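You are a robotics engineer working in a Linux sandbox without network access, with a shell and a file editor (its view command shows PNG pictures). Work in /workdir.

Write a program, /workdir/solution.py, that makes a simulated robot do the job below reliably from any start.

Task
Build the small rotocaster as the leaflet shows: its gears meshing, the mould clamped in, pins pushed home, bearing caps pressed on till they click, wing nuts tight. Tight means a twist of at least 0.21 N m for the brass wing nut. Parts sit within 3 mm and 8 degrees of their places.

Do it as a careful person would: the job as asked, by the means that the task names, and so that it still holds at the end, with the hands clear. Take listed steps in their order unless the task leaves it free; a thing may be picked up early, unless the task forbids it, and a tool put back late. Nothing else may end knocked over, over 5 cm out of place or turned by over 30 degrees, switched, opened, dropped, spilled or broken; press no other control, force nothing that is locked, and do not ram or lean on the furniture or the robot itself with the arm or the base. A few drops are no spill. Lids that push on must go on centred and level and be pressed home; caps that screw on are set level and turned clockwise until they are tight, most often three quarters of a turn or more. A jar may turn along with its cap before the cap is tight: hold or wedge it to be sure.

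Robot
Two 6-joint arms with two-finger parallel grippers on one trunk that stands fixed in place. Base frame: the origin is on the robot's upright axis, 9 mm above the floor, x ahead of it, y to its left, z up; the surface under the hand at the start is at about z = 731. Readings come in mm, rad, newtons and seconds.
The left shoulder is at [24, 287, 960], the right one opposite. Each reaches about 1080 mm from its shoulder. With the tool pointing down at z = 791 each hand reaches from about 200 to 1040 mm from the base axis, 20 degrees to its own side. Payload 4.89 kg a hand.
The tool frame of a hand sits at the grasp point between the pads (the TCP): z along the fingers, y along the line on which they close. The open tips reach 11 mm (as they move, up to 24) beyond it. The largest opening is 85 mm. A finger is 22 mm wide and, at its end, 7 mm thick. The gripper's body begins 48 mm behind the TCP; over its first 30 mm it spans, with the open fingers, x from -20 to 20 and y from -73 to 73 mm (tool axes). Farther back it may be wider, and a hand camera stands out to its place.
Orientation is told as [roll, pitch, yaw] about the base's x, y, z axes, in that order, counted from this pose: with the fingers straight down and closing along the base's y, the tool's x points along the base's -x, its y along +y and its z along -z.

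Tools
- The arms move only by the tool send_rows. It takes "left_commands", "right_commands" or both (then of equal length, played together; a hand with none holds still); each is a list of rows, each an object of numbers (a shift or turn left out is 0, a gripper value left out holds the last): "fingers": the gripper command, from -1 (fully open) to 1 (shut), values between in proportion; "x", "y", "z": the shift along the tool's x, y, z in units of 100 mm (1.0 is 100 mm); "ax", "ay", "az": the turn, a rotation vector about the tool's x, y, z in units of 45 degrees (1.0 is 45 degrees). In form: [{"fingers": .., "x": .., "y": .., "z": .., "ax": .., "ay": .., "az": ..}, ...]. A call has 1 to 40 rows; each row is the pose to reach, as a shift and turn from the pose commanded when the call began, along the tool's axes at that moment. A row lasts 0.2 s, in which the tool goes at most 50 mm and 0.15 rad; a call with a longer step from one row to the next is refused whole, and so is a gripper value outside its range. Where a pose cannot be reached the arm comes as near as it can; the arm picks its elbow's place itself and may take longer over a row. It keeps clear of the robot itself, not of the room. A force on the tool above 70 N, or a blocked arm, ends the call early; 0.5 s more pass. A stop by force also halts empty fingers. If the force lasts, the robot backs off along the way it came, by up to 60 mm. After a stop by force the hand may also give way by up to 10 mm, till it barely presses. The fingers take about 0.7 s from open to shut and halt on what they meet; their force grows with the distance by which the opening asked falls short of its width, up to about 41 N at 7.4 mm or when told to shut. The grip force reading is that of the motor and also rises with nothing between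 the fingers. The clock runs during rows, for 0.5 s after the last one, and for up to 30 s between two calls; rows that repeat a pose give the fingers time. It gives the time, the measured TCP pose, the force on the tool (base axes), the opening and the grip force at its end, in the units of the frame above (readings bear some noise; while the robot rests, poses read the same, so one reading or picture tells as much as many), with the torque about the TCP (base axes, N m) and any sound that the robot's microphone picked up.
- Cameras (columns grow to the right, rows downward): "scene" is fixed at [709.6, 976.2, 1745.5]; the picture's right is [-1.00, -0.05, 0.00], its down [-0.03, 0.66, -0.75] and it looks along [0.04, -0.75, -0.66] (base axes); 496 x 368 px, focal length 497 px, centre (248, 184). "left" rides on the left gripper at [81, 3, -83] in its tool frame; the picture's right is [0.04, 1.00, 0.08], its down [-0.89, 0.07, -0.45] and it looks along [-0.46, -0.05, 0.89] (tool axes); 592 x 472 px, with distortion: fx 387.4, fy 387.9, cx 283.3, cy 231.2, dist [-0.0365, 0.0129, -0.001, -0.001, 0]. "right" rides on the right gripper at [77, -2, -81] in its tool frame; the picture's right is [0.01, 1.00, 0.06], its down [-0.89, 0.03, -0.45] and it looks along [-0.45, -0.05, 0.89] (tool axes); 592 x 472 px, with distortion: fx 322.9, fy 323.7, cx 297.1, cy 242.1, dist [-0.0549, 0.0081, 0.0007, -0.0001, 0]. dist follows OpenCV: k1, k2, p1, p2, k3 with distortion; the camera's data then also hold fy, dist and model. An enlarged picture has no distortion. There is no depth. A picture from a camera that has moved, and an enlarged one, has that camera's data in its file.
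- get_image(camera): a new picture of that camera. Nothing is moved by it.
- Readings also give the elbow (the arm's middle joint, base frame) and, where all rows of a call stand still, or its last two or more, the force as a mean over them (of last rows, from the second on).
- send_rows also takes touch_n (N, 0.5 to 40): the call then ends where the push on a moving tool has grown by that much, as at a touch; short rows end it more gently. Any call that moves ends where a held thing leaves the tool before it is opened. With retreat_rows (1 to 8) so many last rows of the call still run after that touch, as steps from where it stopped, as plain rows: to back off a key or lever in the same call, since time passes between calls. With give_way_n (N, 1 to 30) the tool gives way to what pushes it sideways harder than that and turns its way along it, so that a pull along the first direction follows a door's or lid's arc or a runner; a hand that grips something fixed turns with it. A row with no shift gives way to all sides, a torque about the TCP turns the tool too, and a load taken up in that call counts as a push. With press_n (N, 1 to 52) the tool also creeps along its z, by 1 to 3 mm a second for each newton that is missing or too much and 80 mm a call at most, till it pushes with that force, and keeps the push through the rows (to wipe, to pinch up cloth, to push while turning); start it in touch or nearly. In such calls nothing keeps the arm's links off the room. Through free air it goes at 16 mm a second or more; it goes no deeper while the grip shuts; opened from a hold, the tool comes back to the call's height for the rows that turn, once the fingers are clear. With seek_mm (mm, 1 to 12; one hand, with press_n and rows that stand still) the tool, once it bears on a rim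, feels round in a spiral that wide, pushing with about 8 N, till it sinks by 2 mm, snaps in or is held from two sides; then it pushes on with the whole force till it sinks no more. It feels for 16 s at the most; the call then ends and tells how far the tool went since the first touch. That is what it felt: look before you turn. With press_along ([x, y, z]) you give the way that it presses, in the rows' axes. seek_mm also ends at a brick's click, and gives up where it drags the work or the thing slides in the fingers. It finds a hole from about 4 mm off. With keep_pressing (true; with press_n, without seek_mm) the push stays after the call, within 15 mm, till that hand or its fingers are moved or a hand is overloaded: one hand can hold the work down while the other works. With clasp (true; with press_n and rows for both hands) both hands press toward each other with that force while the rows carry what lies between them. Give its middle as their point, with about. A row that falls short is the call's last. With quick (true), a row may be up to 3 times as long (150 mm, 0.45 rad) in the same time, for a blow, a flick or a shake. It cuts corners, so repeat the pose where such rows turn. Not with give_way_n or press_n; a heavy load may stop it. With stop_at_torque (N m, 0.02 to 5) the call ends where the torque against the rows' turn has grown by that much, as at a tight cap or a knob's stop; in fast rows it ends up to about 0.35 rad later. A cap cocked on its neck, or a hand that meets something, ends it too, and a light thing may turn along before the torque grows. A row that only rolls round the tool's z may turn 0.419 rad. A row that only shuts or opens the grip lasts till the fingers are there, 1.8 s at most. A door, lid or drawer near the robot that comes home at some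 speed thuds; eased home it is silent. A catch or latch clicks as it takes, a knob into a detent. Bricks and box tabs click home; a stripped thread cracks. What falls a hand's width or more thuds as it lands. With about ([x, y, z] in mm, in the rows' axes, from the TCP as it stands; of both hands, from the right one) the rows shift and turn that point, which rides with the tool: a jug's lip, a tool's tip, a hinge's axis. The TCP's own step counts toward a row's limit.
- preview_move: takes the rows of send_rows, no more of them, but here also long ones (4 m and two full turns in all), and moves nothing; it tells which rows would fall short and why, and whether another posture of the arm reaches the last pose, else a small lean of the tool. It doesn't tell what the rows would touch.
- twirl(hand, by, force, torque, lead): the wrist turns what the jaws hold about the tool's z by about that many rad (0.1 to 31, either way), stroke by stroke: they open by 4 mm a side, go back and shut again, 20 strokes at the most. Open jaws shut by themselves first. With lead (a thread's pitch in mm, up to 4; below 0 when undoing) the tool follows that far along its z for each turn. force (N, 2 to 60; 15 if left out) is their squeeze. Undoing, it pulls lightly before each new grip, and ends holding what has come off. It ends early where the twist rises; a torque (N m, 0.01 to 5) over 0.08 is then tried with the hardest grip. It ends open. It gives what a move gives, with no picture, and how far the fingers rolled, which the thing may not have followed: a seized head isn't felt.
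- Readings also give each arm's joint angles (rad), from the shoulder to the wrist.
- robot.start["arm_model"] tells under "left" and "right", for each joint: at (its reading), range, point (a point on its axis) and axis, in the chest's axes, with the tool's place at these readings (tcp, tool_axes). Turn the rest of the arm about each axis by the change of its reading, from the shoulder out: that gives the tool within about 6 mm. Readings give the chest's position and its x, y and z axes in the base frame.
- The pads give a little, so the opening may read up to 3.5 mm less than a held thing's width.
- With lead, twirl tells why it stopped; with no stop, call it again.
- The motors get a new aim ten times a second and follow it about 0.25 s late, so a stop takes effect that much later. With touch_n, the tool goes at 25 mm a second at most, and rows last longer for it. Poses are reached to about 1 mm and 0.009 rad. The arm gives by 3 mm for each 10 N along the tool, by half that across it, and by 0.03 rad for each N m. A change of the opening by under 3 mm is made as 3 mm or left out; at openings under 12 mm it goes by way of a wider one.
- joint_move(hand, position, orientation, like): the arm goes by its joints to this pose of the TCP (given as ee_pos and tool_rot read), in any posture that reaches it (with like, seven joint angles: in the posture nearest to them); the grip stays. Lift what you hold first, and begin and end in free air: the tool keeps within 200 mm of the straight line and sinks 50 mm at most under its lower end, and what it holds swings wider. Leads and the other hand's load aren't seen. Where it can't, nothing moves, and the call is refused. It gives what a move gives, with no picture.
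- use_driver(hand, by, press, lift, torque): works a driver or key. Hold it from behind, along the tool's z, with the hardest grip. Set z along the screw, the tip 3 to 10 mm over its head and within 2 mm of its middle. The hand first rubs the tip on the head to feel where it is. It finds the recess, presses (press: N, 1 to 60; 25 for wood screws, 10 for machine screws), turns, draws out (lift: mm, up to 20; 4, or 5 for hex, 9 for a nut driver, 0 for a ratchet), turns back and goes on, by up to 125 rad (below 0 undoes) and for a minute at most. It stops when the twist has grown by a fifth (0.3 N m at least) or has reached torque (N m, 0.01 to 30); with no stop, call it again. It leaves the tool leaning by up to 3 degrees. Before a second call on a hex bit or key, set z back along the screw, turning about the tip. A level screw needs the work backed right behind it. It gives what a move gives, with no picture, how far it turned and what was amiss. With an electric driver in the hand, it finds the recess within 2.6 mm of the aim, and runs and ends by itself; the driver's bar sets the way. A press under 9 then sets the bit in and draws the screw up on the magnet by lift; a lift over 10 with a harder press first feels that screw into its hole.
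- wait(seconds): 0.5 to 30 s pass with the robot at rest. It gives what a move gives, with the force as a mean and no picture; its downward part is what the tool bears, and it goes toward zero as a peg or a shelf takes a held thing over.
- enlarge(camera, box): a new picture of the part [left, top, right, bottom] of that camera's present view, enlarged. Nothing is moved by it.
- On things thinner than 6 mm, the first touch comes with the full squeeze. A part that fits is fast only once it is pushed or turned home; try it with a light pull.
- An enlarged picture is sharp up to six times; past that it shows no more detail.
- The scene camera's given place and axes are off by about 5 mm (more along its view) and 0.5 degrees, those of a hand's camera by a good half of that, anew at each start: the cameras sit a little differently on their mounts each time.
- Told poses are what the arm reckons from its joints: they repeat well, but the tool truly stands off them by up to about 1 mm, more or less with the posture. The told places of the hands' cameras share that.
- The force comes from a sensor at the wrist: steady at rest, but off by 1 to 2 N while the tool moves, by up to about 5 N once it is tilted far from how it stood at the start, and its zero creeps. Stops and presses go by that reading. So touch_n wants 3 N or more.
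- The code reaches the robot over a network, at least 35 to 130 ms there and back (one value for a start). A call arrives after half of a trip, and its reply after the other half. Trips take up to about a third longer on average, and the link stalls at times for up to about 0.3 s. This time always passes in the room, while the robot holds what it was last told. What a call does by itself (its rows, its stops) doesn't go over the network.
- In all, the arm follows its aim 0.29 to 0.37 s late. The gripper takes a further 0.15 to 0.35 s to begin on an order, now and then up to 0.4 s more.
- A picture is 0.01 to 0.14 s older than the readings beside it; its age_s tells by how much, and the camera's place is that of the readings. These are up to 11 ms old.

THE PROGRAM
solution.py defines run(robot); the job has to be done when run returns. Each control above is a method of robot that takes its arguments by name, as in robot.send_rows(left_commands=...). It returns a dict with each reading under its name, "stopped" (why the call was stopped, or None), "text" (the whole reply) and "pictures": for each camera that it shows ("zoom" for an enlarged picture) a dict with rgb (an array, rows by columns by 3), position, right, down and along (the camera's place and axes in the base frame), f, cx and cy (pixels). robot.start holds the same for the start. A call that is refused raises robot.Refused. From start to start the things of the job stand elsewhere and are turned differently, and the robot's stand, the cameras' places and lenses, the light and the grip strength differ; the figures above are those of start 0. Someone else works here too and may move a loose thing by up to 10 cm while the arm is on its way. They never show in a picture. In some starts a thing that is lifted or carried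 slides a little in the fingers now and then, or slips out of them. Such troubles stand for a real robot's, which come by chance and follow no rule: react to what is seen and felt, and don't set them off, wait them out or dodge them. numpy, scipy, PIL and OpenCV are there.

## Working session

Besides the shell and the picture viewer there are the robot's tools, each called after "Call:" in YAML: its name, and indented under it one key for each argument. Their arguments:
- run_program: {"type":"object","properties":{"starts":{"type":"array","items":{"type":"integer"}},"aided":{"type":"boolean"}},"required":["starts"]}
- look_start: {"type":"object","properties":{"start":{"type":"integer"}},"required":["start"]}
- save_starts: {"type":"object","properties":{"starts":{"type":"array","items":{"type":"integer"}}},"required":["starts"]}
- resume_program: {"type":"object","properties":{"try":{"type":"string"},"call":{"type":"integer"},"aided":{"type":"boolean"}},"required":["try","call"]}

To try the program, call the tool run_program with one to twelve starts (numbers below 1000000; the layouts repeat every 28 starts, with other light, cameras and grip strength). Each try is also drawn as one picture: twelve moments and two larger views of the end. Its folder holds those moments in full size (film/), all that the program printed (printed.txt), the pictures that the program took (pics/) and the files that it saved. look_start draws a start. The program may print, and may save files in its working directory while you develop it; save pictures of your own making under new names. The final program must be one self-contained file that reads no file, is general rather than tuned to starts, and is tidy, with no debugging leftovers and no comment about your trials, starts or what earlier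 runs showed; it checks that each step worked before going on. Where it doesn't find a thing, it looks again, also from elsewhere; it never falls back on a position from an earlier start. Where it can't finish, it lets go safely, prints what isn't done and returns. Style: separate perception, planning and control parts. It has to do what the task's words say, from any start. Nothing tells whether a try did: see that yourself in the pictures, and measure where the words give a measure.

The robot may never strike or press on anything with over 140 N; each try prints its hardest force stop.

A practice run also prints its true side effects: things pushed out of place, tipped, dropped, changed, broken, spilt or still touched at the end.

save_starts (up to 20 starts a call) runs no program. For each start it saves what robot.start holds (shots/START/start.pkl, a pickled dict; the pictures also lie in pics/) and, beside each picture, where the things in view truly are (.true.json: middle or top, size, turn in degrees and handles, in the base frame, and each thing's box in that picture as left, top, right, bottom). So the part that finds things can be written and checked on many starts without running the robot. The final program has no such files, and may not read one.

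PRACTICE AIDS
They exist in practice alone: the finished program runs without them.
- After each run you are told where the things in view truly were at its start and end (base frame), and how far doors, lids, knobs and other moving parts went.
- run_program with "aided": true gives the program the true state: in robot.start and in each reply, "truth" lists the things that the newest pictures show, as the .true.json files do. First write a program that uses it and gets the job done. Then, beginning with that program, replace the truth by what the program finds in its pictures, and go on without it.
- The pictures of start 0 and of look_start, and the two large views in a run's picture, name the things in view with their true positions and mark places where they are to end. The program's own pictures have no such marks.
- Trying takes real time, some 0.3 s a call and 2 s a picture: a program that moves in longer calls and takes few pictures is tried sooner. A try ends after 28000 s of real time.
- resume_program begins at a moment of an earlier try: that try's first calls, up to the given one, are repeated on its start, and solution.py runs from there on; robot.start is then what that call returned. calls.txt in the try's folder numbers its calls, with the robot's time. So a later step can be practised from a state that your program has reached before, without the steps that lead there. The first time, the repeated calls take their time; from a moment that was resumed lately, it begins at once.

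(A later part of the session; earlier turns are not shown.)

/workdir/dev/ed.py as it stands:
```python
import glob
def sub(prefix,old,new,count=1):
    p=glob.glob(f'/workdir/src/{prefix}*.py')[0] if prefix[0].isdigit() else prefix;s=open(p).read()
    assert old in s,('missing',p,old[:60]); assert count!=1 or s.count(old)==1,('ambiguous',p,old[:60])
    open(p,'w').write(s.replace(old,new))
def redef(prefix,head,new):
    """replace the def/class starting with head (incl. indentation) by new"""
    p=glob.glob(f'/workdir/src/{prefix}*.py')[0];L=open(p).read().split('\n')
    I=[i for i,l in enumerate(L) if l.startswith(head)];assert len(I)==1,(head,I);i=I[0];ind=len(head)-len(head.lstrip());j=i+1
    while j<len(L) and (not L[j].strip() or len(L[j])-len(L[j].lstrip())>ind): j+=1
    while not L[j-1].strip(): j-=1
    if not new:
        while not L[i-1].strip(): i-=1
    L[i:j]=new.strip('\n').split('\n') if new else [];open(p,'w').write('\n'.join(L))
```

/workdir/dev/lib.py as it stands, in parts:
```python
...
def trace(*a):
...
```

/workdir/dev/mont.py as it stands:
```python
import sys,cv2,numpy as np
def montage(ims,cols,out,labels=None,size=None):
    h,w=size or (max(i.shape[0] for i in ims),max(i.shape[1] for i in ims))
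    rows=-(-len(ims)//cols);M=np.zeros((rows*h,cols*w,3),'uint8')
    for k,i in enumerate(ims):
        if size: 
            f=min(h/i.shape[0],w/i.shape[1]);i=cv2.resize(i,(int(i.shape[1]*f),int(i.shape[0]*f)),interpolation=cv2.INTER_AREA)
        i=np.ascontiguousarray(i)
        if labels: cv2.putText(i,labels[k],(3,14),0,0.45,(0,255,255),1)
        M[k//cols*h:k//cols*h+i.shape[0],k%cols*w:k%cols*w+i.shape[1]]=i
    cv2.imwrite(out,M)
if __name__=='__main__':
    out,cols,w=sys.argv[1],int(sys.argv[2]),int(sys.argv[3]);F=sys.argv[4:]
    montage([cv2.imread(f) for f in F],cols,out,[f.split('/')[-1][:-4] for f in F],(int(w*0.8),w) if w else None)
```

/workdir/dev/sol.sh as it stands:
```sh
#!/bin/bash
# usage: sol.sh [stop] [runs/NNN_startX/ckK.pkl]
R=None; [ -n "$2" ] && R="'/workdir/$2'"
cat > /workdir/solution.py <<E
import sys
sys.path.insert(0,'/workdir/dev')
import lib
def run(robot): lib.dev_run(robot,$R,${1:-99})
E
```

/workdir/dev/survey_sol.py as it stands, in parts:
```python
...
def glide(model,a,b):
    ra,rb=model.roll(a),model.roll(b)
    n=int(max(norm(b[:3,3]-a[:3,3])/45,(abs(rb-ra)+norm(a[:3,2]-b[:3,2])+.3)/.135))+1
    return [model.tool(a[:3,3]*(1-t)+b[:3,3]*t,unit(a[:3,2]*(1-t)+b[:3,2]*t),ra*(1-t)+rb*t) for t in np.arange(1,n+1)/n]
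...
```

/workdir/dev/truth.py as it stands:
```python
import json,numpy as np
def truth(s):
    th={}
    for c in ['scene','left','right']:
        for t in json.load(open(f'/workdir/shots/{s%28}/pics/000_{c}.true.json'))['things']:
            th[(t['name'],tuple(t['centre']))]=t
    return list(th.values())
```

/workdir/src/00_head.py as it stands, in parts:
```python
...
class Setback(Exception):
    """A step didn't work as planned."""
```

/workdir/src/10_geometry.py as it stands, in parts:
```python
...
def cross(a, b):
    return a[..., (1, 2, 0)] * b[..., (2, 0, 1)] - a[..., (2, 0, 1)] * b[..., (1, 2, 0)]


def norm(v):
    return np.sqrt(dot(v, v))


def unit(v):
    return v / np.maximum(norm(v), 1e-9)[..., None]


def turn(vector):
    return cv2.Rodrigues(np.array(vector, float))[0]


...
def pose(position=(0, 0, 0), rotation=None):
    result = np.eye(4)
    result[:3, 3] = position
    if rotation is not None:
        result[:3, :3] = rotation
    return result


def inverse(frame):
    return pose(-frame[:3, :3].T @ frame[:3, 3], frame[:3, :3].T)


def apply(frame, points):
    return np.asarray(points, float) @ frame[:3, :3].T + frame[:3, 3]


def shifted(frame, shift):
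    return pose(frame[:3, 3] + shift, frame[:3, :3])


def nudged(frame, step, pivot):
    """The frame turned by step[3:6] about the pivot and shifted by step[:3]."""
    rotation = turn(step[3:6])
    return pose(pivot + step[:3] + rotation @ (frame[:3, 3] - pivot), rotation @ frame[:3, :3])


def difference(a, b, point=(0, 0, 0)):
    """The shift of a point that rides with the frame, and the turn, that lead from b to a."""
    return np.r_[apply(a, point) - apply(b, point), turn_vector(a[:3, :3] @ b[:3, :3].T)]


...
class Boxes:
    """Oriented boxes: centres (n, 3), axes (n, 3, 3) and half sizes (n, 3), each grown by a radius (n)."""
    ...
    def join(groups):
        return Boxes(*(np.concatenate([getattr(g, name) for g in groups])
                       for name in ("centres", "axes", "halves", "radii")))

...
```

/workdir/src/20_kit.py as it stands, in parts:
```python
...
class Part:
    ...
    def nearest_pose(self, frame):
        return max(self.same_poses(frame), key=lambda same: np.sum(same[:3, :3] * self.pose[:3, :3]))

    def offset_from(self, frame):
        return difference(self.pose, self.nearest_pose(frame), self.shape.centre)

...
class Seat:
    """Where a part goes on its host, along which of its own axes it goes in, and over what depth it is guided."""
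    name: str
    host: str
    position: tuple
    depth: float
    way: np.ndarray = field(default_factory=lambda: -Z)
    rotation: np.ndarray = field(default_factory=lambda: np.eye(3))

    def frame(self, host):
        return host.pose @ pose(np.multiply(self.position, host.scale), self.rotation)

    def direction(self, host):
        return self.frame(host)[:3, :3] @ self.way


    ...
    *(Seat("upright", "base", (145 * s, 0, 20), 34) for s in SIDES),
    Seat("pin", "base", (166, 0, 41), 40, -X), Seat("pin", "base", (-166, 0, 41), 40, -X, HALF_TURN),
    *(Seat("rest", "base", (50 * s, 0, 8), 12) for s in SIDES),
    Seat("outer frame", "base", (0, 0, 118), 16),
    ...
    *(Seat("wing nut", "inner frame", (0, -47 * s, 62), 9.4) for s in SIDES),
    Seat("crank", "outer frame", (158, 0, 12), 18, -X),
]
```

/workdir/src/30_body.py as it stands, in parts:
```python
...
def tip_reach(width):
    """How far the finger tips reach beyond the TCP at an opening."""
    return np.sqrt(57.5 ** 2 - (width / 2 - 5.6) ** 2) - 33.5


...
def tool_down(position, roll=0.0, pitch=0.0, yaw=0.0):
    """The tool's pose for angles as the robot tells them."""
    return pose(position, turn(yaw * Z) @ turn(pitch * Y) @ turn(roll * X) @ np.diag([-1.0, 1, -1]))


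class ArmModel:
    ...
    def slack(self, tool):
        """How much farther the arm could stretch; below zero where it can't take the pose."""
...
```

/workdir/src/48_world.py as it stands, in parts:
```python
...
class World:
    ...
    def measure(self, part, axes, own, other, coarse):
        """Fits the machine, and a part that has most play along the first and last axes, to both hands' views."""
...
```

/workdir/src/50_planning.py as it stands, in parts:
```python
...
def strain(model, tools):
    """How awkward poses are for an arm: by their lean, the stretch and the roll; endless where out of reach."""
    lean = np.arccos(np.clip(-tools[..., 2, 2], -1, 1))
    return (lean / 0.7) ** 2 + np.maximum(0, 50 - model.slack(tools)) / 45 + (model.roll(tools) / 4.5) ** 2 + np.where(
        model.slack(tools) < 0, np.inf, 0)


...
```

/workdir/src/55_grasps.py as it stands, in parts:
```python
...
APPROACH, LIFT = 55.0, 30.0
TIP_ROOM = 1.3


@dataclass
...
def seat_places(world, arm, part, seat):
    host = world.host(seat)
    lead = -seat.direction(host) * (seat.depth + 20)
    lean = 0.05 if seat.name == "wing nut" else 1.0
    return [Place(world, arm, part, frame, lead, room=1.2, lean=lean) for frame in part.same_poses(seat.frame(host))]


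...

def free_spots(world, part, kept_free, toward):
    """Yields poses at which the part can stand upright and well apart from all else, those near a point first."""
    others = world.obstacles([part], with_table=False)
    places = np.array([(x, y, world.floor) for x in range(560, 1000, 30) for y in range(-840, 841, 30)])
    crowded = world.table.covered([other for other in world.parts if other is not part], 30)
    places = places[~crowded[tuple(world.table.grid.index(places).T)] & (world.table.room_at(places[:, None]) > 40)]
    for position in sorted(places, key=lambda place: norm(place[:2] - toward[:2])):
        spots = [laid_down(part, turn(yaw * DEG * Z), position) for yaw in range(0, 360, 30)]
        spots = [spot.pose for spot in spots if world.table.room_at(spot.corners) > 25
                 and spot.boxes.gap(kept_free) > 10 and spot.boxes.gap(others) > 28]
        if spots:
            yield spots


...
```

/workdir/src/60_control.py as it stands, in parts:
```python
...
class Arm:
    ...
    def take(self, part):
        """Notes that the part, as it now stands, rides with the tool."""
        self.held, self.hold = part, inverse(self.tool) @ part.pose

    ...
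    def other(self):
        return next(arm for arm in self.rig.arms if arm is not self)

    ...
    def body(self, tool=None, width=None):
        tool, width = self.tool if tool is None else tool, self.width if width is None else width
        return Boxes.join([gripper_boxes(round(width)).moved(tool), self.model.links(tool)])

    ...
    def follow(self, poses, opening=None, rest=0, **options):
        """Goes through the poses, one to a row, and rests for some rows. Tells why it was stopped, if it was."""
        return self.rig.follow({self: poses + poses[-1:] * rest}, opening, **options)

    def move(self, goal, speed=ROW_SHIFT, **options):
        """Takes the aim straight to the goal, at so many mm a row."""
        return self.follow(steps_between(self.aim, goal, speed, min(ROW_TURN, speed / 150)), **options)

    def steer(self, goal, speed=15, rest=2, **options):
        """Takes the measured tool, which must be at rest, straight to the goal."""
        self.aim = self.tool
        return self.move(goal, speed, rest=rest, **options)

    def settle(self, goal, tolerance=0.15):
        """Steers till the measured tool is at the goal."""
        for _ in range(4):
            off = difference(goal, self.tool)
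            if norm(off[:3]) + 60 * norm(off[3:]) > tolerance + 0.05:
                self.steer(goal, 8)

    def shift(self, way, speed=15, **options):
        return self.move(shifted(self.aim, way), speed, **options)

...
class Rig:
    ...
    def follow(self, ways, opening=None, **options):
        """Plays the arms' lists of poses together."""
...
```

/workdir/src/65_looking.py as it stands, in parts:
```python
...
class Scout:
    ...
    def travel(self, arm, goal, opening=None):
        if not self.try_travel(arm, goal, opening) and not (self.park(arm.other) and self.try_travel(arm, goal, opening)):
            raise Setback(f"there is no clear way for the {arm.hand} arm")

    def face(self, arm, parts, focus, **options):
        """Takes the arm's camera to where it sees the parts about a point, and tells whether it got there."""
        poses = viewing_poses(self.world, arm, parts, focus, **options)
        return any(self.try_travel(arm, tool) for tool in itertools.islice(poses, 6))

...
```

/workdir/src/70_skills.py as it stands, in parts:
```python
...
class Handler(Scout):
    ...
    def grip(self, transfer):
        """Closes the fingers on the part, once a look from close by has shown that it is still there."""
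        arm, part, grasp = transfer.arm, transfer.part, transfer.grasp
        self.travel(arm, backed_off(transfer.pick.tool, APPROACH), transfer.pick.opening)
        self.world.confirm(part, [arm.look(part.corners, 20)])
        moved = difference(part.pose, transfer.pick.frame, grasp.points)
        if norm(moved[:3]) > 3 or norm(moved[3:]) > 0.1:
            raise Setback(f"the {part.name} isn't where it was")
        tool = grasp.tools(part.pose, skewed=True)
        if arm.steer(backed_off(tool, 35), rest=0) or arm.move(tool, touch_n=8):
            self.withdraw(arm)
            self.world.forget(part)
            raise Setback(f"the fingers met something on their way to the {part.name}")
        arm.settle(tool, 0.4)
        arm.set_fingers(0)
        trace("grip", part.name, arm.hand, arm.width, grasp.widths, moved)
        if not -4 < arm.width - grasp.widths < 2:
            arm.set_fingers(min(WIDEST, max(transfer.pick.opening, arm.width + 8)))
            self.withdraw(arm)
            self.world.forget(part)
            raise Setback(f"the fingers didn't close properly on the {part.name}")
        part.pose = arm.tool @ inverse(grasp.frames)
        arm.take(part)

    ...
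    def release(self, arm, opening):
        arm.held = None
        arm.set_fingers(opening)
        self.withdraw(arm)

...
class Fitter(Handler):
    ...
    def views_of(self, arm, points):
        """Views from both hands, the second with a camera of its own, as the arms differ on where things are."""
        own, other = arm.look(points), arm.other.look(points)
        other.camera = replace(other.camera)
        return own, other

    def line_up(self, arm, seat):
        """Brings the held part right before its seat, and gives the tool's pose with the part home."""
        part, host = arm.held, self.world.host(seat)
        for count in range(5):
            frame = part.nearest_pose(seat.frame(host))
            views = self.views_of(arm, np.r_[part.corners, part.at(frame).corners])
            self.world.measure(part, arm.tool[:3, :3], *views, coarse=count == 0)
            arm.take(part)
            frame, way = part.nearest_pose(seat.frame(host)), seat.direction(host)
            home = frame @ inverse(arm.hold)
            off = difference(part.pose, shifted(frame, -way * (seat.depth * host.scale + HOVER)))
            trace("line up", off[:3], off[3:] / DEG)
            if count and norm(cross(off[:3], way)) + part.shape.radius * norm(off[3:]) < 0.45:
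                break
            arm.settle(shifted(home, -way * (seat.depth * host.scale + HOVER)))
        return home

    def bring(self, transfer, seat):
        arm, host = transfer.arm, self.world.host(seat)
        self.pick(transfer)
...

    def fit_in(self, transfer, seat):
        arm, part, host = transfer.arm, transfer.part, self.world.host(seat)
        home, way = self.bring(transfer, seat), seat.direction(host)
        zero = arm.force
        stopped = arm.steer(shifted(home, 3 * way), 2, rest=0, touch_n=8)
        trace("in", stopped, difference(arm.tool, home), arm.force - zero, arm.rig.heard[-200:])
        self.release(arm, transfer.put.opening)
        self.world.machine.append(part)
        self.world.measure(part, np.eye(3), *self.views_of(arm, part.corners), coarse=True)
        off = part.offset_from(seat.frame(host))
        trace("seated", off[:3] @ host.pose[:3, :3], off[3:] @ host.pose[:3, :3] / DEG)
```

Call:
run_program:
  starts: [5]

```text
start 5: the program ran to its end; ended at 30 s after 31 calls; force stops 0; side effects: none; picture: runs/012_start5/film.png
truly, at the start (base frame, mm): caster base middle [873.0, -34.0, 774.0], turned -92.0 degrees; caster upright middle [926.0, -463.0, 808.0], turned 12.0 degrees; locking pin middle [641.0, 154.0, 757.0], turned -86.0 degrees; loading rest middle [848.0, -373.0, 800.0], turned -9.0 degrees; caster upright middle [951.0, -257.0, 808.0], turned -165.0 degrees; locking pin middle [644.0, -5.0, 757.0], turned -82.0 degrees; loading rest middle [898.0, -307.0, 800.0], turned 14.0 degrees; outer frame middle [844.0, 240.0, 765.0], turned 7.0 degrees; inner frame middle [700.0, -340.0, 782.0], turned 164.0 degrees; trial mould middle [758.0, -543.0, 770.0], turned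 -67.0 degrees; clamp bar middle [741.0, 23.0, 754.0], turned -12.0 degrees; caster crank middle [832.0, 408.0, 759.0], turned 71.0 degrees; long bearing cap middle [659.0, -111.0, 756.0], turned 167.0 degrees; long bearing cap middle [690.0, 376.0, 756.0], turned 122.0 degrees; short bearing cap middle [834.0, -252.0, 756.0], turned -116.0 degrees; short bearing cap middle [999.0, 1.0, 756.0], turned -100.0 degrees
truly, at the end (base frame, mm): caster base middle [873.0, -34.0, 774.0], turned -92.0 degrees; caster upright middle [926.0, -463.0, 808.0], turned 12.0 degrees; locking pin middle [641.0, 154.0, 757.0], turned -86.0 degrees; loading rest middle [848.0, -373.0, 800.0], turned -9.0 degrees; caster upright middle [951.0, -257.0, 808.0], turned -165.0 degrees; locking pin middle [644.0, -5.0, 757.0], turned -82.0 degrees; loading rest middle [898.0, -307.0, 800.0], turned 14.0 degrees; outer frame middle [844.0, 240.0, 765.0], turned 7.0 degrees; inner frame middle [700.0, -340.0, 782.0], turned 164.0 degrees; trial mould middle [758.0, -543.0, 770.0], turned -67.0 degrees; clamp bar middle [741.0, 23.0, 754.0], turned -12.0 degrees; caster crank middle [832.0, 408.0, 759.0], turned 71.0 degrees; long bearing cap middle [659.0, -111.0, 756.0], turned 167.0 degrees; long bearing cap middle [690.0, 376.0, 756.0], turned 122.0 degrees; short bearing cap middle [834.0, -252.0, 756.0], turned -116.0 degrees; short bearing cap middle [999.0, 1.0, 756.0], turned -100.0 degrees
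arr [0. 0. 0.] [-0.5  0.   0.2] [3.   0.01 5.  ]
rest [0. 0. 0.] [-0.4  0.   0.3] [3.   0.01 5.  ]
rest [0. 0. 0.] [-0.5  0.   0.3] [3.   0.01 5.  ]
rest [0. 0. 0.] [-0.4 -0.1  0.3] [3.   0.01 5.  ]
wait [0. 0. 0.] [-0.4  0.   0.3] [3.   0.01 5.  ]
wait [0. 0. 0.] [-0.5  0.   0.3] [3.   0.01 5.  ]
+ [0.2 0.  0. ] [-0.5  0.   0.3] [3.   0.01 5.  ]
+ [0.4 0.  0. ] [-0.4  0.   0.3] [3.   0.01 5.  ]
+ [0.6 0.  0. ] [ 0.6 -0.3  0.4] [3.   0.01 5.  ]
+ [0.8 0.  0. ] [ 0.6 -0.2  0.4] [3.   0.01 5.  ]
+ [1. 0. 0.] [ 0.6 -0.2  0.4] [3.   0.01 5.  ]
- [0.8 0.  0. ] [ 0.5 -0.2  0.4] [3.   0.01 5.  ]
- [0.6 0.  0. ] [ 0.6 -0.2  0.4] [3.   0.01 5.  ]
- [0.4 0.  0. ] [ 0.6 -0.2  0.4] [3.   0.01 5.  ]
- [0.2 0.  0. ] [-0.4 -0.1  0.2] [3.   0.01 5.  ]
- [0. 0. 0.] [-0.3 -0.1  0.2] [3.   0.01 5.  ]
+ [0.  0.2 0. ] [-0.3 -0.1  0.2] [3.   0.01 5.  ]
+ [0.  0.4 0. ] [-0.3 -0.1  0.3] [3.   0.01 5.  ]
+ [0.  0.6 0. ] [-0.4  0.9  0.3] [3.   0.01 5.  ]
+ [0.  0.8 0. ] [-0.4  0.8  0.3] [3.   0.01 5.  ]
+ [0. 1. 0.] [-0.4  0.8  0.3] [3.   0.01 5.  ]
- [0.  0.8 0. ] [-0.4  0.8  0.3] [3.   0.01 5.  ]
- [0.  0.6 0. ] [-0.4  0.8  0.3] [3.   0.01 5.  ]
- [0.  0.4 0. ] [-0.4  0.8  0.3] [3.   0.01 5.  ]
- [0.  0.2 0. ] [-0.4 -0.3  0.1] [3.   0.01 5.  ]
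- [0. 0. 0.] [-0.4 -0.2  0.2] [3.   0.01 5.  ]
z [ 0.  0. -2.] [-0.4 -0.2 -1.9] [3.   0.01 5.  ]
z [ 0.  0. -4.] [-0.6 -0.2 -3.8] [3.   0.01 5.  ]
z [ 0.  0. -6.] [-0.6  0.  -5.8] [3.   0.01 5.  ]
z [ 0.  0. -8.] [-0.6 -0.3 -7.9] [3.   0.01 5.  ]
z [  0.   0. -10.] [-0.4 -0.1 -9.9] [3.   0.01 5.  ]
t: 29.8
left_ee_pos: [583.7, 182.3, 1024.1]
left_tool_rot: [0.0, 0.0, -0.002]
left_wrist_force: [0.5, -0.1, 0.3]
left_wrist_torque: [0.01, 0.07, 0.0]
left_width: 85.0
left_grip_force: 0.1
left_joint angles: [0.19, 0.197, 0.0, 1.66, 1.857, 1.571, 0.188]
left_elbow: [140.0, 397.1, 1376.9]
right_ee_pos: [779.6, -100.1, 920.1]
right_tool_rot: [0.003, 0.0, 0.005]
right_wrist_force: [-0.7, 1.0, 0.2]
right_wrist_torque: [-0.13, -0.1, 0.0]
right_width: 85.0
right_grip_force: 0.1
right_joint angles: [0.246, 0.773, 0.0, 1.059, 1.836, 1.567, 0.241]
right_elbow: [346.0, -340.9, 1264.1]
right joints allow a turn about the tool's z of: [2.793, -3.316]
chest position: [-0.1, -0.1, 959.9]
chest axes: [[1.0, 0.0, 0.0], [0.0, 1.0, 0.0], [0.0, 0.0, 1.0]]
```

View /workdir/runs/011_start5/v0113.jpg

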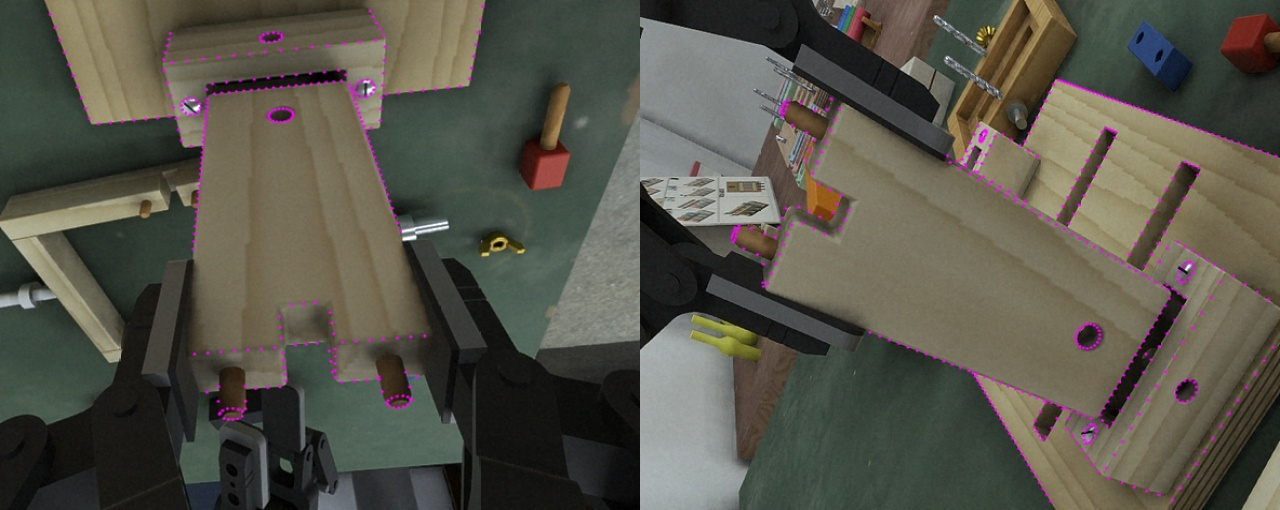

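```bash
cd /workdir; cat > solution.py <<'EOF'
import sys
sys.path.insert(0,'/workdir/dev')
from lib import *
def run(robot):
    rig=Rig(robot);a=rig.arms[1]
    G=tool_down((780,-100,930),0,0,0.5);a.follow(glide(a.model,a.aim,G),rest=3)
    def e(): return difference(a.tool,G)*(1,1,1,1e3,1e3,1e3)
    def show(t,L,cols):
        for c in cols: print(t,'xyzabc'[c],' '.join(f'{v[c]:.1f}' for v in L))
    L=[]
    for v in np.r_[np.arange(0,3,.15),np.arange(3,0,-.15)]: a.move(shifted(G,X*v));L.append(e())
    show('creep',L,[0,1]);L=[]
    for v in np.arange(0,2.5,.15): a.follow([shifted(G,X*v+5*Z)]*2+[shifted(G,X*v)]*2);L.append(e())
    show('from above',L,[0,1,2]);L=[]
    for v in np.r_[np.arange(0,30,2),np.arange(30,0,-2)]: a.move(nudged(G,np.r_[0,0,0,0,0,v/1e3],G[:3,3]));L.append(e())
    show('yaw',L,[5,3,0]);L=[]
    for v in np.arange(0,30,2): g=nudged(G,np.r_[0,0,0,v/1e3,0,0],G[:3,3]);a.follow([shifted(g,5*Z)]*2+[g]*2);L.append(e())
    show('roll above',L,[3,4,0])
EOF
```

```text
(no output)
```

Call:
run_program:
  starts: [5]

```text
start 5: the program ran to its end; ended at 107 s after 103 calls; force stops 0; side effects: none; picture: runs/013_start5/film.png
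truly, at the start (base frame, mm): caster base middle [873.0, -34.0, 774.0], turned -92.0 degrees; caster upright middle [926.0, -463.0, 808.0], turned 12.0 degrees; locking pin middle [641.0, 154.0, 757.0], turned -86.0 degrees; loading rest middle [848.0, -373.0, 800.0], turned -9.0 degrees; caster upright middle [951.0, -257.0, 808.0], turned -165.0 degrees; locking pin middle [644.0, -5.0, 757.0], turned -82.0 degrees; loading rest middle [898.0, -307.0, 800.0], turned 14.0 degrees; outer frame middle [844.0, 240.0, 765.0], turned 7.0 degrees; inner frame middle [700.0, -340.0, 782.0], turned 164.0 degrees; trial mould middle [758.0, -543.0, 770.0], turned -67.0 degrees; clamp bar middle [741.0, 23.0, 754.0], turned -12.0 degrees; caster crank middle [832.0, 408.0, 759.0], turned 71.0 degrees; long bearing cap middle [659.0, -111.0, 756.0], turned 167.0 degrees; long bearing cap middle [690.0, 376.0, 756.0], turned 122.0 degrees; short bearing cap middle [834.0, -252.0, 756.0], turned -116.0 degrees; short bearing cap middle [999.0, 1.0, 756.0], turned -100.0 degrees
truly, at the end (base frame, mm): caster base middle [873.0, -34.0, 774.0], turned -92.0 degrees; caster upright middle [926.0, -463.0, 808.0], turned 12.0 degrees; locking pin middle [641.0, 154.0, 757.0], turned -86.0 degrees; loading rest middle [848.0, -373.0, 800.0], turned -9.0 degrees; caster upright middle [951.0, -257.0, 808.0], turned -165.0 degrees; locking pin middle [644.0, -5.0, 757.0], turned -82.0 degrees; loading rest middle [898.0, -307.0, 800.0], turned 14.0 degrees; outer frame middle [844.0, 240.0, 765.0], turned 7.0 degrees; inner frame middle [700.0, -340.0, 782.0], turned 164.0 degrees; trial mould middle [758.0, -543.0, 770.0], turned -67.0 degrees; clamp bar middle [741.0,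 23.0, 754.0], turned -12.0 degrees; caster crank middle [832.0, 408.0, 759.0], turned 71.0 degrees; long bearing cap middle [659.0, -111.0, 756.0], turned 167.0 degrees; long bearing cap middle [690.0, 376.0, 756.0], turned 122.0 degrees; short bearing cap middle [834.0, -252.0, 756.0], turned -116.0 degrees; short bearing cap middle [999.0, 1.0, 756.0], turned -100.0 degrees
creep x -0.2 -0.2 -0.2 -0.2 -0.2 0.8 0.8 0.8 0.8 0.8 0.8 0.8 2.0 1.9 2.0 1.9 2.0 2.0 2.0 2.7 2.7 2.7 2.7 2.7 1.7 1.7 1.7 1.7 1.7 1.7 0.9 0.9 0.9 0.9 0.9 0.9 0.9 0.9 -0.4 -0.4
creep y 0.3 0.3 0.3 0.3 0.3 0.0 0.1 0.1 0.1 0.1 0.1 0.1 -0.3 -0.3 -0.3 -0.3 -0.3 -0.3 -0.3 -1.4 -1.3 -1.3 -1.3 -1.3 -1.0 -1.1 -1.1 -1.1 -1.1 -1.1 0.1 0.1 0.1 0.1 0.1 0.1 0.1 0.1 0.2 0.2
from above x -0.5 -0.4 -0.4 -0.3 0.6 0.5 0.5 0.4 1.0 1.0 1.0 1.7 1.6 1.5 1.3 1.6 1.6
from above y 0.2 0.2 0.2 0.2 0.2 0.2 0.3 0.3 0.2 0.1 0.1 -0.5 -0.4 -0.4 -0.5 -0.6 -0.7
from above z 0.2 0.3 0.5 0.1 0.0 0.1 0.4 0.3 0.4 0.5 0.5 0.8 0.5 0.3 0.6 0.6 0.3
yaw c 1.0 1.0 1.0 10.0 10.0 10.0 10.0 10.0 18.0 18.0 18.0 18.0 27.0 27.0 27.0 27.0 27.0 27.0 27.0 27.0 18.0 18.0 18.0 18.0 10.0 10.0 10.0 10.0 10.0 1.0
yaw a 0.0 0.0 0.0 0.0 0.0 0.0 0.0 0.0 0.0 0.0 0.0 0.0 0.0 0.0 0.0 0.0 0.0 0.0 0.0 0.0 0.0 0.0 0.0 0.0 0.0 0.0 0.0 0.0 0.0 1.0
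yaw x -0.1 -0.1 -0.1 -0.1 -0.1 -0.1 -0.1 -0.1 -0.1 -0.1 -0.1 -0.1 -0.1 -0.1 -0.1 -0.1 -0.1 -0.1 -0.1 -0.1 -0.1 -0.1 -0.1 -0.1 -0.1 -0.1 -0.1 -0.1 -0.1 0.0
roll above a 0.0 0.0 0.0 0.0 8.5 8.5 8.5 8.5 17.1 17.1 17.1 17.1 17.1 25.9 25.9
roll above b 0.0 0.0 0.0 0.0 -1.0 -1.0 -1.0 -1.0 -2.1 -2.1 -2.1 -2.1 -2.1 2.7 2.7
roll above x 0.0 0.0 0.1 0.1 -0.2 -0.1 -0.3 -0.1 -0.2 -1.2 -0.8 -0.7 -0.7 -0.3 -0.1
```

```bash
cd /workdir; cat > solution.py <<'EOF'
import sys
sys.path.insert(0,'/workdir/dev')
from lib import *
def run(robot):
    rig=Rig(robot);a=rig.arms[1]
    G=tool_down((780,-100,930),0,0,0.5);a.follow(glide(a.model,a.aim,G),rest=3)
    def e(): return difference(a.tool,G)*(1,1,1,1e3,1e3,1e3)
    def show(t,L,cols):
        for c in cols: print(t,'xyzabc'[c],' '.join(f'{v[c]:.1f}' if c<3 else f'{v[c]:.0f}' for v in L))
    L=[];P=G[:3,3]
    for v in np.arange(0,2.5,.15): g=shifted(G,X*v);a.follow([shifted(g,np.ones(3)*5)]*2+[g]*2);L.append(e())
    show('diag',L,[0,1,2]);L=[]
    for v in range(12): a.follow([shifted(G,np.ones(3)*5*(-1)**(v//4))]*2+[G]*2);L.append(e())
    show('same',L,[0,1,2]);L=[]
    for v in np.arange(0,30,2): g=nudged(G,np.r_[0,0,0,v/1e3,0,0],P);a.follow([nudged(g,np.r_[5,5,5,.04,.04,.04],P)]*2+[g]*2);L.append(e())
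    show('roll',L,range(6));L=[]
    a.move(G)
    for v in range(20): a.move(shifted(G,Z*-v));L.append(e()+np.r_[Z*v,0,0,0])
    show('z1',L,[0,1,2]);L=[]
    for v in range(20): a.move(shifted(G,X*v));L.append(e()-np.r_[X*v,0,0,0])
    show('x1',L,[0,1,2]);L=[]
    for v in range(12): a.move(shifted(G,X*(v%2)));L.append(e()-np.r_[X*(v%2),0,0,0])
    show('x01',L,[0,1,2]);L=[]
EOF
```

```text
(no output)
```

Call:
run_program:
  starts: [5]

```text
start 5: the program ran to its end; ended at 110 s after 98 calls; force stops 0; side effects: none; picture: runs/014_start5/film.png
truly, at the start (base frame, mm): caster base middle [873.0, -34.0, 774.0], turned -92.0 degrees; caster upright middle [926.0, -463.0, 808.0], turned 12.0 degrees; locking pin middle [641.0, 154.0, 757.0], turned -86.0 degrees; loading rest middle [848.0, -373.0, 800.0], turned -9.0 degrees; caster upright middle [951.0, -257.0, 808.0], turned -165.0 degrees; locking pin middle [644.0, -5.0, 757.0], turned -82.0 degrees; loading rest middle [898.0, -307.0, 800.0], turned 14.0 degrees; outer frame middle [844.0, 240.0, 765.0], turned 7.0 degrees; inner frame middle [700.0, -340.0, 782.0], turned 164.0 degrees; trial mould middle [758.0, -543.0, 770.0], turned -67.0 degrees; clamp bar middle [741.0, 23.0, 754.0], turned -12.0 degrees; caster crank middle [832.0, 408.0, 759.0], turned 71.0 degrees; long bearing cap middle [659.0, -111.0, 756.0], turned 167.0 degrees; long bearing cap middle [690.0, 376.0, 756.0], turned 122.0 degrees; short bearing cap middle [834.0, -252.0, 756.0], turned -116.0 degrees; short bearing cap middle [999.0, 1.0, 756.0], turned -100.0 degrees
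truly, at the end (base frame, mm): caster base middle [873.0, -34.0, 774.0], turned -92.0 degrees; caster upright middle [926.0, -463.0, 808.0], turned 12.0 degrees; locking pin middle [641.0, 154.0, 757.0], turned -86.0 degrees; loading rest middle [848.0, -373.0, 800.0], turned -9.0 degrees; caster upright middle [951.0, -257.0, 808.0], turned -165.0 degrees; locking pin middle [644.0, -5.0, 757.0], turned -82.0 degrees; loading rest middle [898.0, -307.0, 800.0], turned 14.0 degrees; outer frame middle [844.0, 240.0, 765.0], turned 7.0 degrees; inner frame middle [700.0, -340.0, 782.0], turned 164.0 degrees; trial mould middle [758.0, -543.0, 770.0], turned -67.0 degrees; clamp bar middle [741.0, 23.0, 754.0], turned -12.0 degrees; caster crank middle [832.0, 408.0, 759.0], turned 71.0 degrees; long bearing cap middle [659.0, -111.0, 756.0], turned 167.0 degrees; long bearing cap middle [690.0, 376.0, 756.0], turned 122.0 degrees; short bearing cap middle [834.0, -252.0, 756.0], turned -116.0 degrees; short bearing cap middle [999.0, 1.0, 756.0], turned -100.0 degrees
diag x -0.5 -0.6 0.0 0.0 0.5 0.4 0.1 0.8 0.5 1.6 0.9 1.4 1.3 1.3 1.4 1.9 1.9
diag y 0.4 0.3 0.0 0.1 -0.2 0.1 0.1 -0.4 0.1 -0.1 -0.3 -0.4 -0.1 -0.1 -0.4 -0.7 -0.3
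diag z 1.0 0.8 0.6 0.6 0.5 0.1 0.7 -0.2 0.7 0.1 0.4 0.6 0.3 0.2 0.4 0.7 0.3
same x -0.4 -0.5 -0.3 -0.5 -0.5 -0.7 -0.4 -0.6 0.1 0.2 -0.5 0.0
same y -1.0 -0.5 -0.6 -0.5 -0.6 -0.8 -0.8 -0.8 -0.2 -0.6 -0.4 -0.8
same z 0.3 0.3 0.3 0.1 0.4 0.4 0.0 -0.2 0.2 0.4 0.8 0.3
roll x -0.2 -0.4 -0.4 -0.4 -0.4 -0.3 -0.5 -0.2 -0.5 -0.8 -0.5 -0.3 -0.6 -0.4 -0.7
roll y -0.3 -0.6 -0.5 -0.2 -0.4 -0.5 -0.3 -0.1 -0.8 -0.8 -0.7 -0.8 -0.2 -0.5 -0.9
roll z 0.6 0.4 0.7 0.2 0.4 0.5 0.0 0.4 0.6 -0.1 0.8 0.6 -0.3 0.0 0.9
roll a -3 3 6 8 8 11 11 12 14 20 22 23 22 26 26
roll b 1 -2 -0 -1 4 0 0 3 3 -3 4 2 -1 4 6
roll c 3 5 -2 3 3 -1 -1 3 1 1 -1 -1 -1 4 1
z1 x -0.8 -0.5 -0.8 -0.7 -0.5 -0.7 -0.7 -0.8 -0.8 -0.8 -0.7 -0.7 -0.8 -0.9 -0.9 -0.8 -1.0 -0.9 -1.0 -1.0
z1 y -0.6 -0.4 -0.2 -0.4 -0.7 -0.5 -0.5 -0.4 -0.5 -0.4 -0.6 -0.5 -0.6 -0.5 -0.7 -0.5 -0.5 -0.6 -0.2 -0.4
z1 z 0.8 0.6 0.6 0.3 0.4 0.7 0.6 0.6 0.6 0.4 0.3 0.4 0.6 0.4 0.3 0.2 0.2 0.2 0.3 0.0
x1 x -0.5 -0.7 -0.7 -0.5 -0.2 -0.4 -0.3 -0.3 -0.4 -0.6 -0.4 -0.5 -0.3 -0.1 0.0 -0.1 0.0 0.0 0.1 0.2
x1 y -0.5 -0.7 -0.8 -0.8 -0.2 -0.4 -0.5 -0.7 -0.8 -1.1 -0.2 -0.5 -0.6 -0.9 -1.1 -1.1 -0.3 -0.6 -0.6 -0.8
x1 z 0.6 0.3 0.3 0.2 0.2 0.3 0.2 0.2 0.2 0.1 0.1 0.2 0.3 0.4 0.2 0.1 0.0 0.0 0.1 0.3
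x01 x 0.3 0.3 0.2 0.3 0.1 0.4 0.3 0.4 0.6 0.5 0.3 0.3
x01 y -1.1 -0.9 -1.1 -1.2 -1.0 -1.3 -1.0 -1.2 -1.2 -1.1 -1.0 -1.3
x01 z 0.4 0.6 0.7 0.6 0.5 0.6 0.7 0.6 0.5 0.4 0.6 0.3
```

```bash
cd /workdir
cat > /tmp/e.py <<'EOF'
import sys; sys.path.insert(0,'/workdir/dev')
from ed import *
redef('60','    def settle(','''
    def settle(self, goal, point, way, tolerance=0.3):
        """Steers to the goal, and comes anew till a point in the tool's frame is true across the way.

        The arm leaves out very small changes and lands a little differently each time.
        """
        self.steer(goal)
        for count in range(8):
            off = difference(goal, self.tool, point)[:3]
            if norm(cross(off, way)) < tolerance * (1 + count / 8):
                break
            aim = shifted(self.aim, 0.6 * off)
            self.follow([shifted(aim, 2 - 3 * way)] * 2 + [aim], rest=1)
''')
sub('20','''    """Where a part goes on its host, along which of its own axes it goes in, and over what depth it is guided."""''','''    """Where a part goes on its host, over what depth it is guided, and along which of its own axes it goes in.

    The nose is the point of the part that goes in first. The backing is the point of the machine, in the base's
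    frame, that has to be held against a level push.
    """''')
sub('20','''    rotation: np.ndarray = field(default_factory=lambda: np.eye(3))
''','''    rotation: np.ndarray = field(default_factory=lambda: np.eye(3))
    nose: tuple = (0, 0, 0)
    backing: tuple = None
''')
sub('20','''    Seat("pin", "base", (166, 0, 41), 40, -X), Seat("pin", "base", (-166, 0, 41), 40, -X, HALF_TURN),
''','''    Seat("pin", "base", (166, 0, 41), 40, -X, nose=(-40, 0, 0), backing=(-166, 0, 41)),
    Seat("pin", "base", (-166, 0, 41), 40, -X, HALF_TURN, nose=(-40, 0, 0), backing=(166, 0, 41)),
''')
sub('20','(158, 0, 12), 18, -X)','(158, 0, 12), 18, -X, backing=(-154, 0, 128))')
sub('55','''    host = world.host(seat)
    lead =''','''    host = world.host(seat)
    if seat.backing and seat.direction(host)[1] * arm.model.side > 0:
        return []
    lead =''')
sub('55','def free_spots(','''def bracing_pose(world, arm, seat):
    """The pose in which the arm's finger tips stand right behind the seat's backing, or None."""
    way = seat.direction(world.host(seat))
    touch = apply(world.base.pose, np.multiply(seat.backing, world.scale)) + 1.5 * way
    tools = []
    for lean, skew, side in itertools.product(range(20, 61, 10), (0, 10, -10, 20, -20), SIDES):
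        closing = side * turn(skew * DEG * way) @ unit(cross(Z, way))
        pointing = turn(lean * DEG * side * closing) @ cross(side * closing, way)
        outward = cross(pointing, side * closing)
        tools.append(pose(touch - tip_reach(BRACING_WIDTH) * pointing + 11 * outward,
                          np.stack([cross(closing, pointing), closing, pointing], 1)))
    obstacles = Boxes.join([world.obstacles(), arm.other.body()])
    tools = [tool for tool in tools if arm.model.slack(shifted(tool, 30 * way)) > 0 < arm.model.slack(tool) and all(
        arm.body(shifted(tool, back * way), BRACING_WIDTH).gap(obstacles, 5) > 2.5 for back in (3, 15, 30))]
    return min(tools, key=lambda tool: strain(arm.model, tool), default=None)


def free_spots(''')
sub('55','TIP_ROOM = 1.3\n','TIP_ROOM = 1.3\nBRACING_WIDTH = 32.0\n')
sub('70','''        arm.settle(tool, 0.4)
''','')
redef('70','    def line_up(','''
    def line_up(self, arm, seat):
        """Brings the held part right before its seat, and gives the tool's pose with the part home."""
        part, host = arm.held, self.world.host(seat)
        for count in range(4):
            views = self.views_of(arm, np.r_[part.corners, part.at(seat.frame(host)).corners])
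            self.world.measure(part, arm.tool[:3, :3], *views, coarse=count == 0)
            part.pose = part.at(seat.frame(host)).nearest_pose(part.pose)
            arm.take(part)
            home, way = seat.frame(host) @ inverse(arm.hold), seat.direction(host)
            goal = shifted(home, -way * (seat.depth * host.scale + HOVER))
            nose = apply(arm.hold, np.multiply(seat.nose, host.scale))
            off = difference(arm.tool, goal, nose)
            trace("line up", off[:3], off[3:] / DEG)
            if count and norm(cross(off[:3], way)) < 0.4 and norm(off[3:]) < 0.012:
                break
            arm.settle(goal, nose, way)
        return home
''')
redef('70','    def fit_in(','''
    def brace(self, arm, seat):
        """Sets the arm's finger tips behind the machine."""
        tool, way = bracing_pose(self.world, arm, seat), seat.direction(self.world.host(seat))
        if tool is None:
            raise Setback("the machine can't be held from behind")
        self.travel(arm, shifted(tool, 30 * way), BRACING_WIDTH)
        arm.steer(tool, 6)

    def fit_in(self, transfer, seat):
        arm, part, host = transfer.arm, transfer.part, self.world.host(seat)
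        home, way = self.bring(transfer, seat), seat.direction(host)
        if seat.backing:
            self.brace(arm.other, seat)
        zero = arm.force
        arm.aim = arm.tool
        stopped = arm.shift(way * (way @ difference(home, arm.tool)[:3] + 3), 2, touch_n=5)
        trace("in", stopped, difference(arm.tool, home), arm.force - zero)
        if seat.name in ("pin", "crank", "long cap", "short cap"):
            start = arm.aim
            while (zero - arm.force) @ way < 40:
                arm.shift(way * 1.5, rest=2)
                trace(difference(arm.tool, home)[:3], zero - arm.force, arm.other.tool[:3, 3], [l for l in arm.rig.heard.splitlines() if not l.startswith(("left", "right", "chest", "t:"))])
            while (zero - arm.force) @ way > 3:
                arm.shift(-way * max(1, 0.2 * (zero - arm.force) @ way), rest=2)
        self.release(arm, transfer.put.opening)
        if seat.backing:
            arm.other.shift(30 * way)
            self.face(arm.other, [part, host], part.centre, apart_from=arm.eye)
        self.world.measure(part, np.eye(3), *self.views_of(arm, part.corners), coarse=True)
        self.world.machine.append(part)
        off = part.offset_from(seat.frame(host))
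        trace("seated", off[:3] @ host.pose[:3, :3], off[3:] @ host.pose[:3, :3] / DEG)
''')
EOF
python3 /tmp/e.py; dev/sol.sh 8 runs/011_start5/ck3.pkl
```

```text
(no output)
```

Call:
resume_program:
  try: "011_start5"
  call: 169

```text
start 5: the program crashed; ended at 280 s after 18 calls; force stops 0; side effects: rc base is still touched; rc pin1 is still touched; picture: runs/015_start5/film.png
truly, at the start (base frame, mm): caster base middle [873.0, -34.0, 774.0], turned -92.0 degrees; caster upright middle [926.0, -463.0, 808.0], turned 12.0 degrees; locking pin middle [641.0, 154.0, 757.0], turned -86.0 degrees; loading rest middle [848.0, -373.0, 800.0], turned -9.0 degrees; caster upright middle [951.0, -257.0, 808.0], turned -165.0 degrees; locking pin middle [644.0, -5.0, 757.0], turned -82.0 degrees; loading rest middle [898.0, -307.0, 800.0], turned 14.0 degrees; outer frame middle [844.0, 240.0, 765.0], turned 7.0 degrees; inner frame middle [700.0, -340.0, 782.0], turned 164.0 degrees; trial mould middle [758.0, -543.0, 770.0], turned -67.0 degrees; clamp bar middle [741.0, 23.0, 754.0], turned -12.0 degrees; caster crank middle [832.0, 408.0, 759.0], turned 71.0 degrees; long bearing cap middle [659.0, -111.0, 756.0], turned 167.0 degrees; long bearing cap middle [690.0, 376.0, 756.0], turned 122.0 degrees; short bearing cap middle [834.0, -252.0, 756.0], turned -116.0 degrees; short bearing cap middle [999.0, 1.0, 756.0], turned -100.0 degrees
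truly, at the end (base frame, mm): caster base middle [782.0, -51.0, 774.0], turned -90.0 degrees; caster upright middle [782.0, -188.0, 827.0], turned 89.0 degrees; locking pin middle [641.0, 154.0, 757.0], turned -86.0 degrees; loading rest middle [848.0, -373.0, 800.0], turned -9.0 degrees; caster upright middle [784.0, 87.0, 827.0], turned -90.0 degrees; locking pin middle [783.0, 100.0, 787.0], turned 15.0 degrees; loading rest middle [898.0, -307.0, 800.0], turned 14.0 degrees; outer frame middle [844.0, 240.0, 765.0], turned 7.0 degrees; inner frame middle [700.0, -340.0, 782.0], turned 164.0 degrees; trial mould middle [758.0, -543.0, 770.0], turned -67.0 degrees; clamp bar middle [920.0, 390.0, 754.0], turned 120.0 degrees; caster crank middle [832.0, 408.0, 759.0], turned 71.0 degrees; long bearing cap middle [659.0, -111.0, 756.0], turned 167.0 degrees; long bearing cap middle [690.0, 376.0, 756.0], turned 122.0 degrees; short bearing cap middle [834.0, -252.0, 756.0], turned -116.0 degrees; short bearing cap middle [999.0, 1.0, 756.0], turned -100.0 degrees
[171] confirm pin 0.92 v0171
[174] grip pin left 17.2 17.06 [ 0.31 -0.26  0.   -0.   -0.    0.  ]
[179] measure [84, 91, 77] v0179
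[179] line up [ 0.25 15.58  0.03] [-0.26  0.59  0.07]
[182] measure [84, 89, 76] v0182
[182] line up [ 0.1   0.68 -0.31] [-0.02  0.03  0.12]
[186] in stopped in row 24 (left hand): the force on the tool changed by as much as was asked; the commanded pose now lies on the row's line, as far along as the tool got [-0.42 -1.47 -0.01 -0.    0.    0.  ] [-0.48  0.39  0.08]
Traceback (most recent call last):
  File "solution.py", line 4, in run
    def run(robot): lib.dev_run(robot,'/workdir/runs/011_start5/ck3.pkl',8)
                    ~~~~~~~~~~~^^^^^^^^^^^^^^^^^^^^^^^^^^^^^^^^^^^^^^^^^^^^
  File "/workdir/dev/lib.py", line 46, in dev_run
    try: dev_job(robot,resume).work()
         ~~~~~~~~~~~~~~~~~~~~~~~~~~^^
  File "/workdir/src/80_job.py", line 65, in work
    self.persist(self.build, seat)
    ~~~~~~~~~~~~^^^^^^^^^^^^^^^^^^
  File "/workdir/src/80_job.py", line 51, in persist
    return step(*arguments)
  File "/workdir/src/80_job.py", line 39, in build
    return self.fitter.fit_in(min(filter(None, transfers), key=lambda transfer: transfer.cost), seat)
           ~~~~~~~~~~~~~~~~~~^^^^^^^^^^^^^^^^^^^^^^^^^^^^^^^^^^^^^^^^^^^^^^^^^^^^^^^^^^^^^^^^^^^^^^^^
  File "/workdir/src/70_skills.py", line 127, in fit_in
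    trace(difference(arm.tool, home)[:3], zero - arm.force, arm.other.tool[:3, 3], [l for l in arm.rig.heard.splitlines() if not l.startswith(("left", "right", "chest", "t:"))])
    ~~~~~^^^^^^^^^^^^^^^^^^^^^^^^^^^^^^^^^^^^^^^^^^^^^^^^^^^^^^^^^^^^^^^^^^^^^^^^^^^^^^^^^^^^^^^^^^^^^^^^^^^^^^^^^^^^^^^^^^^^^^^^^^^^^^^^^^^^^^^^^^^^^^^^^^^^^^^^^^^^^^^^^^^^^^^^
  File "/workdir/dev/lib.py", line 28, in trace
    if a[0]=='found' and (not Counted.live or Counted.n<=33): return
       ^^^^^^^^^^^^^
ValueError: The truth value of an array with more than one element is ambiguous. Use a.any() or a.all()
```

```bash
cd /workdir; sed -i 's/trace(difference(arm.tool, home)\[:3\], zero - arm.force, arm.other.tool\[:3, 3\],/trace("p", difference(arm.tool, home)[:3], zero - arm.force,/; s/trace("in", stopped, difference(arm.tool, home),/trace("in", bool(stopped), difference(arm.tool, home)[:3], [l for l in arm.rig.heard.splitlines() if not l.startswith(("left", "right", "chest", "t:", "stopped"))],/' src/70_skills.py; dev/sol.sh 9 runs/011_start5/ck3.pkl
```

```text
(no output)
```

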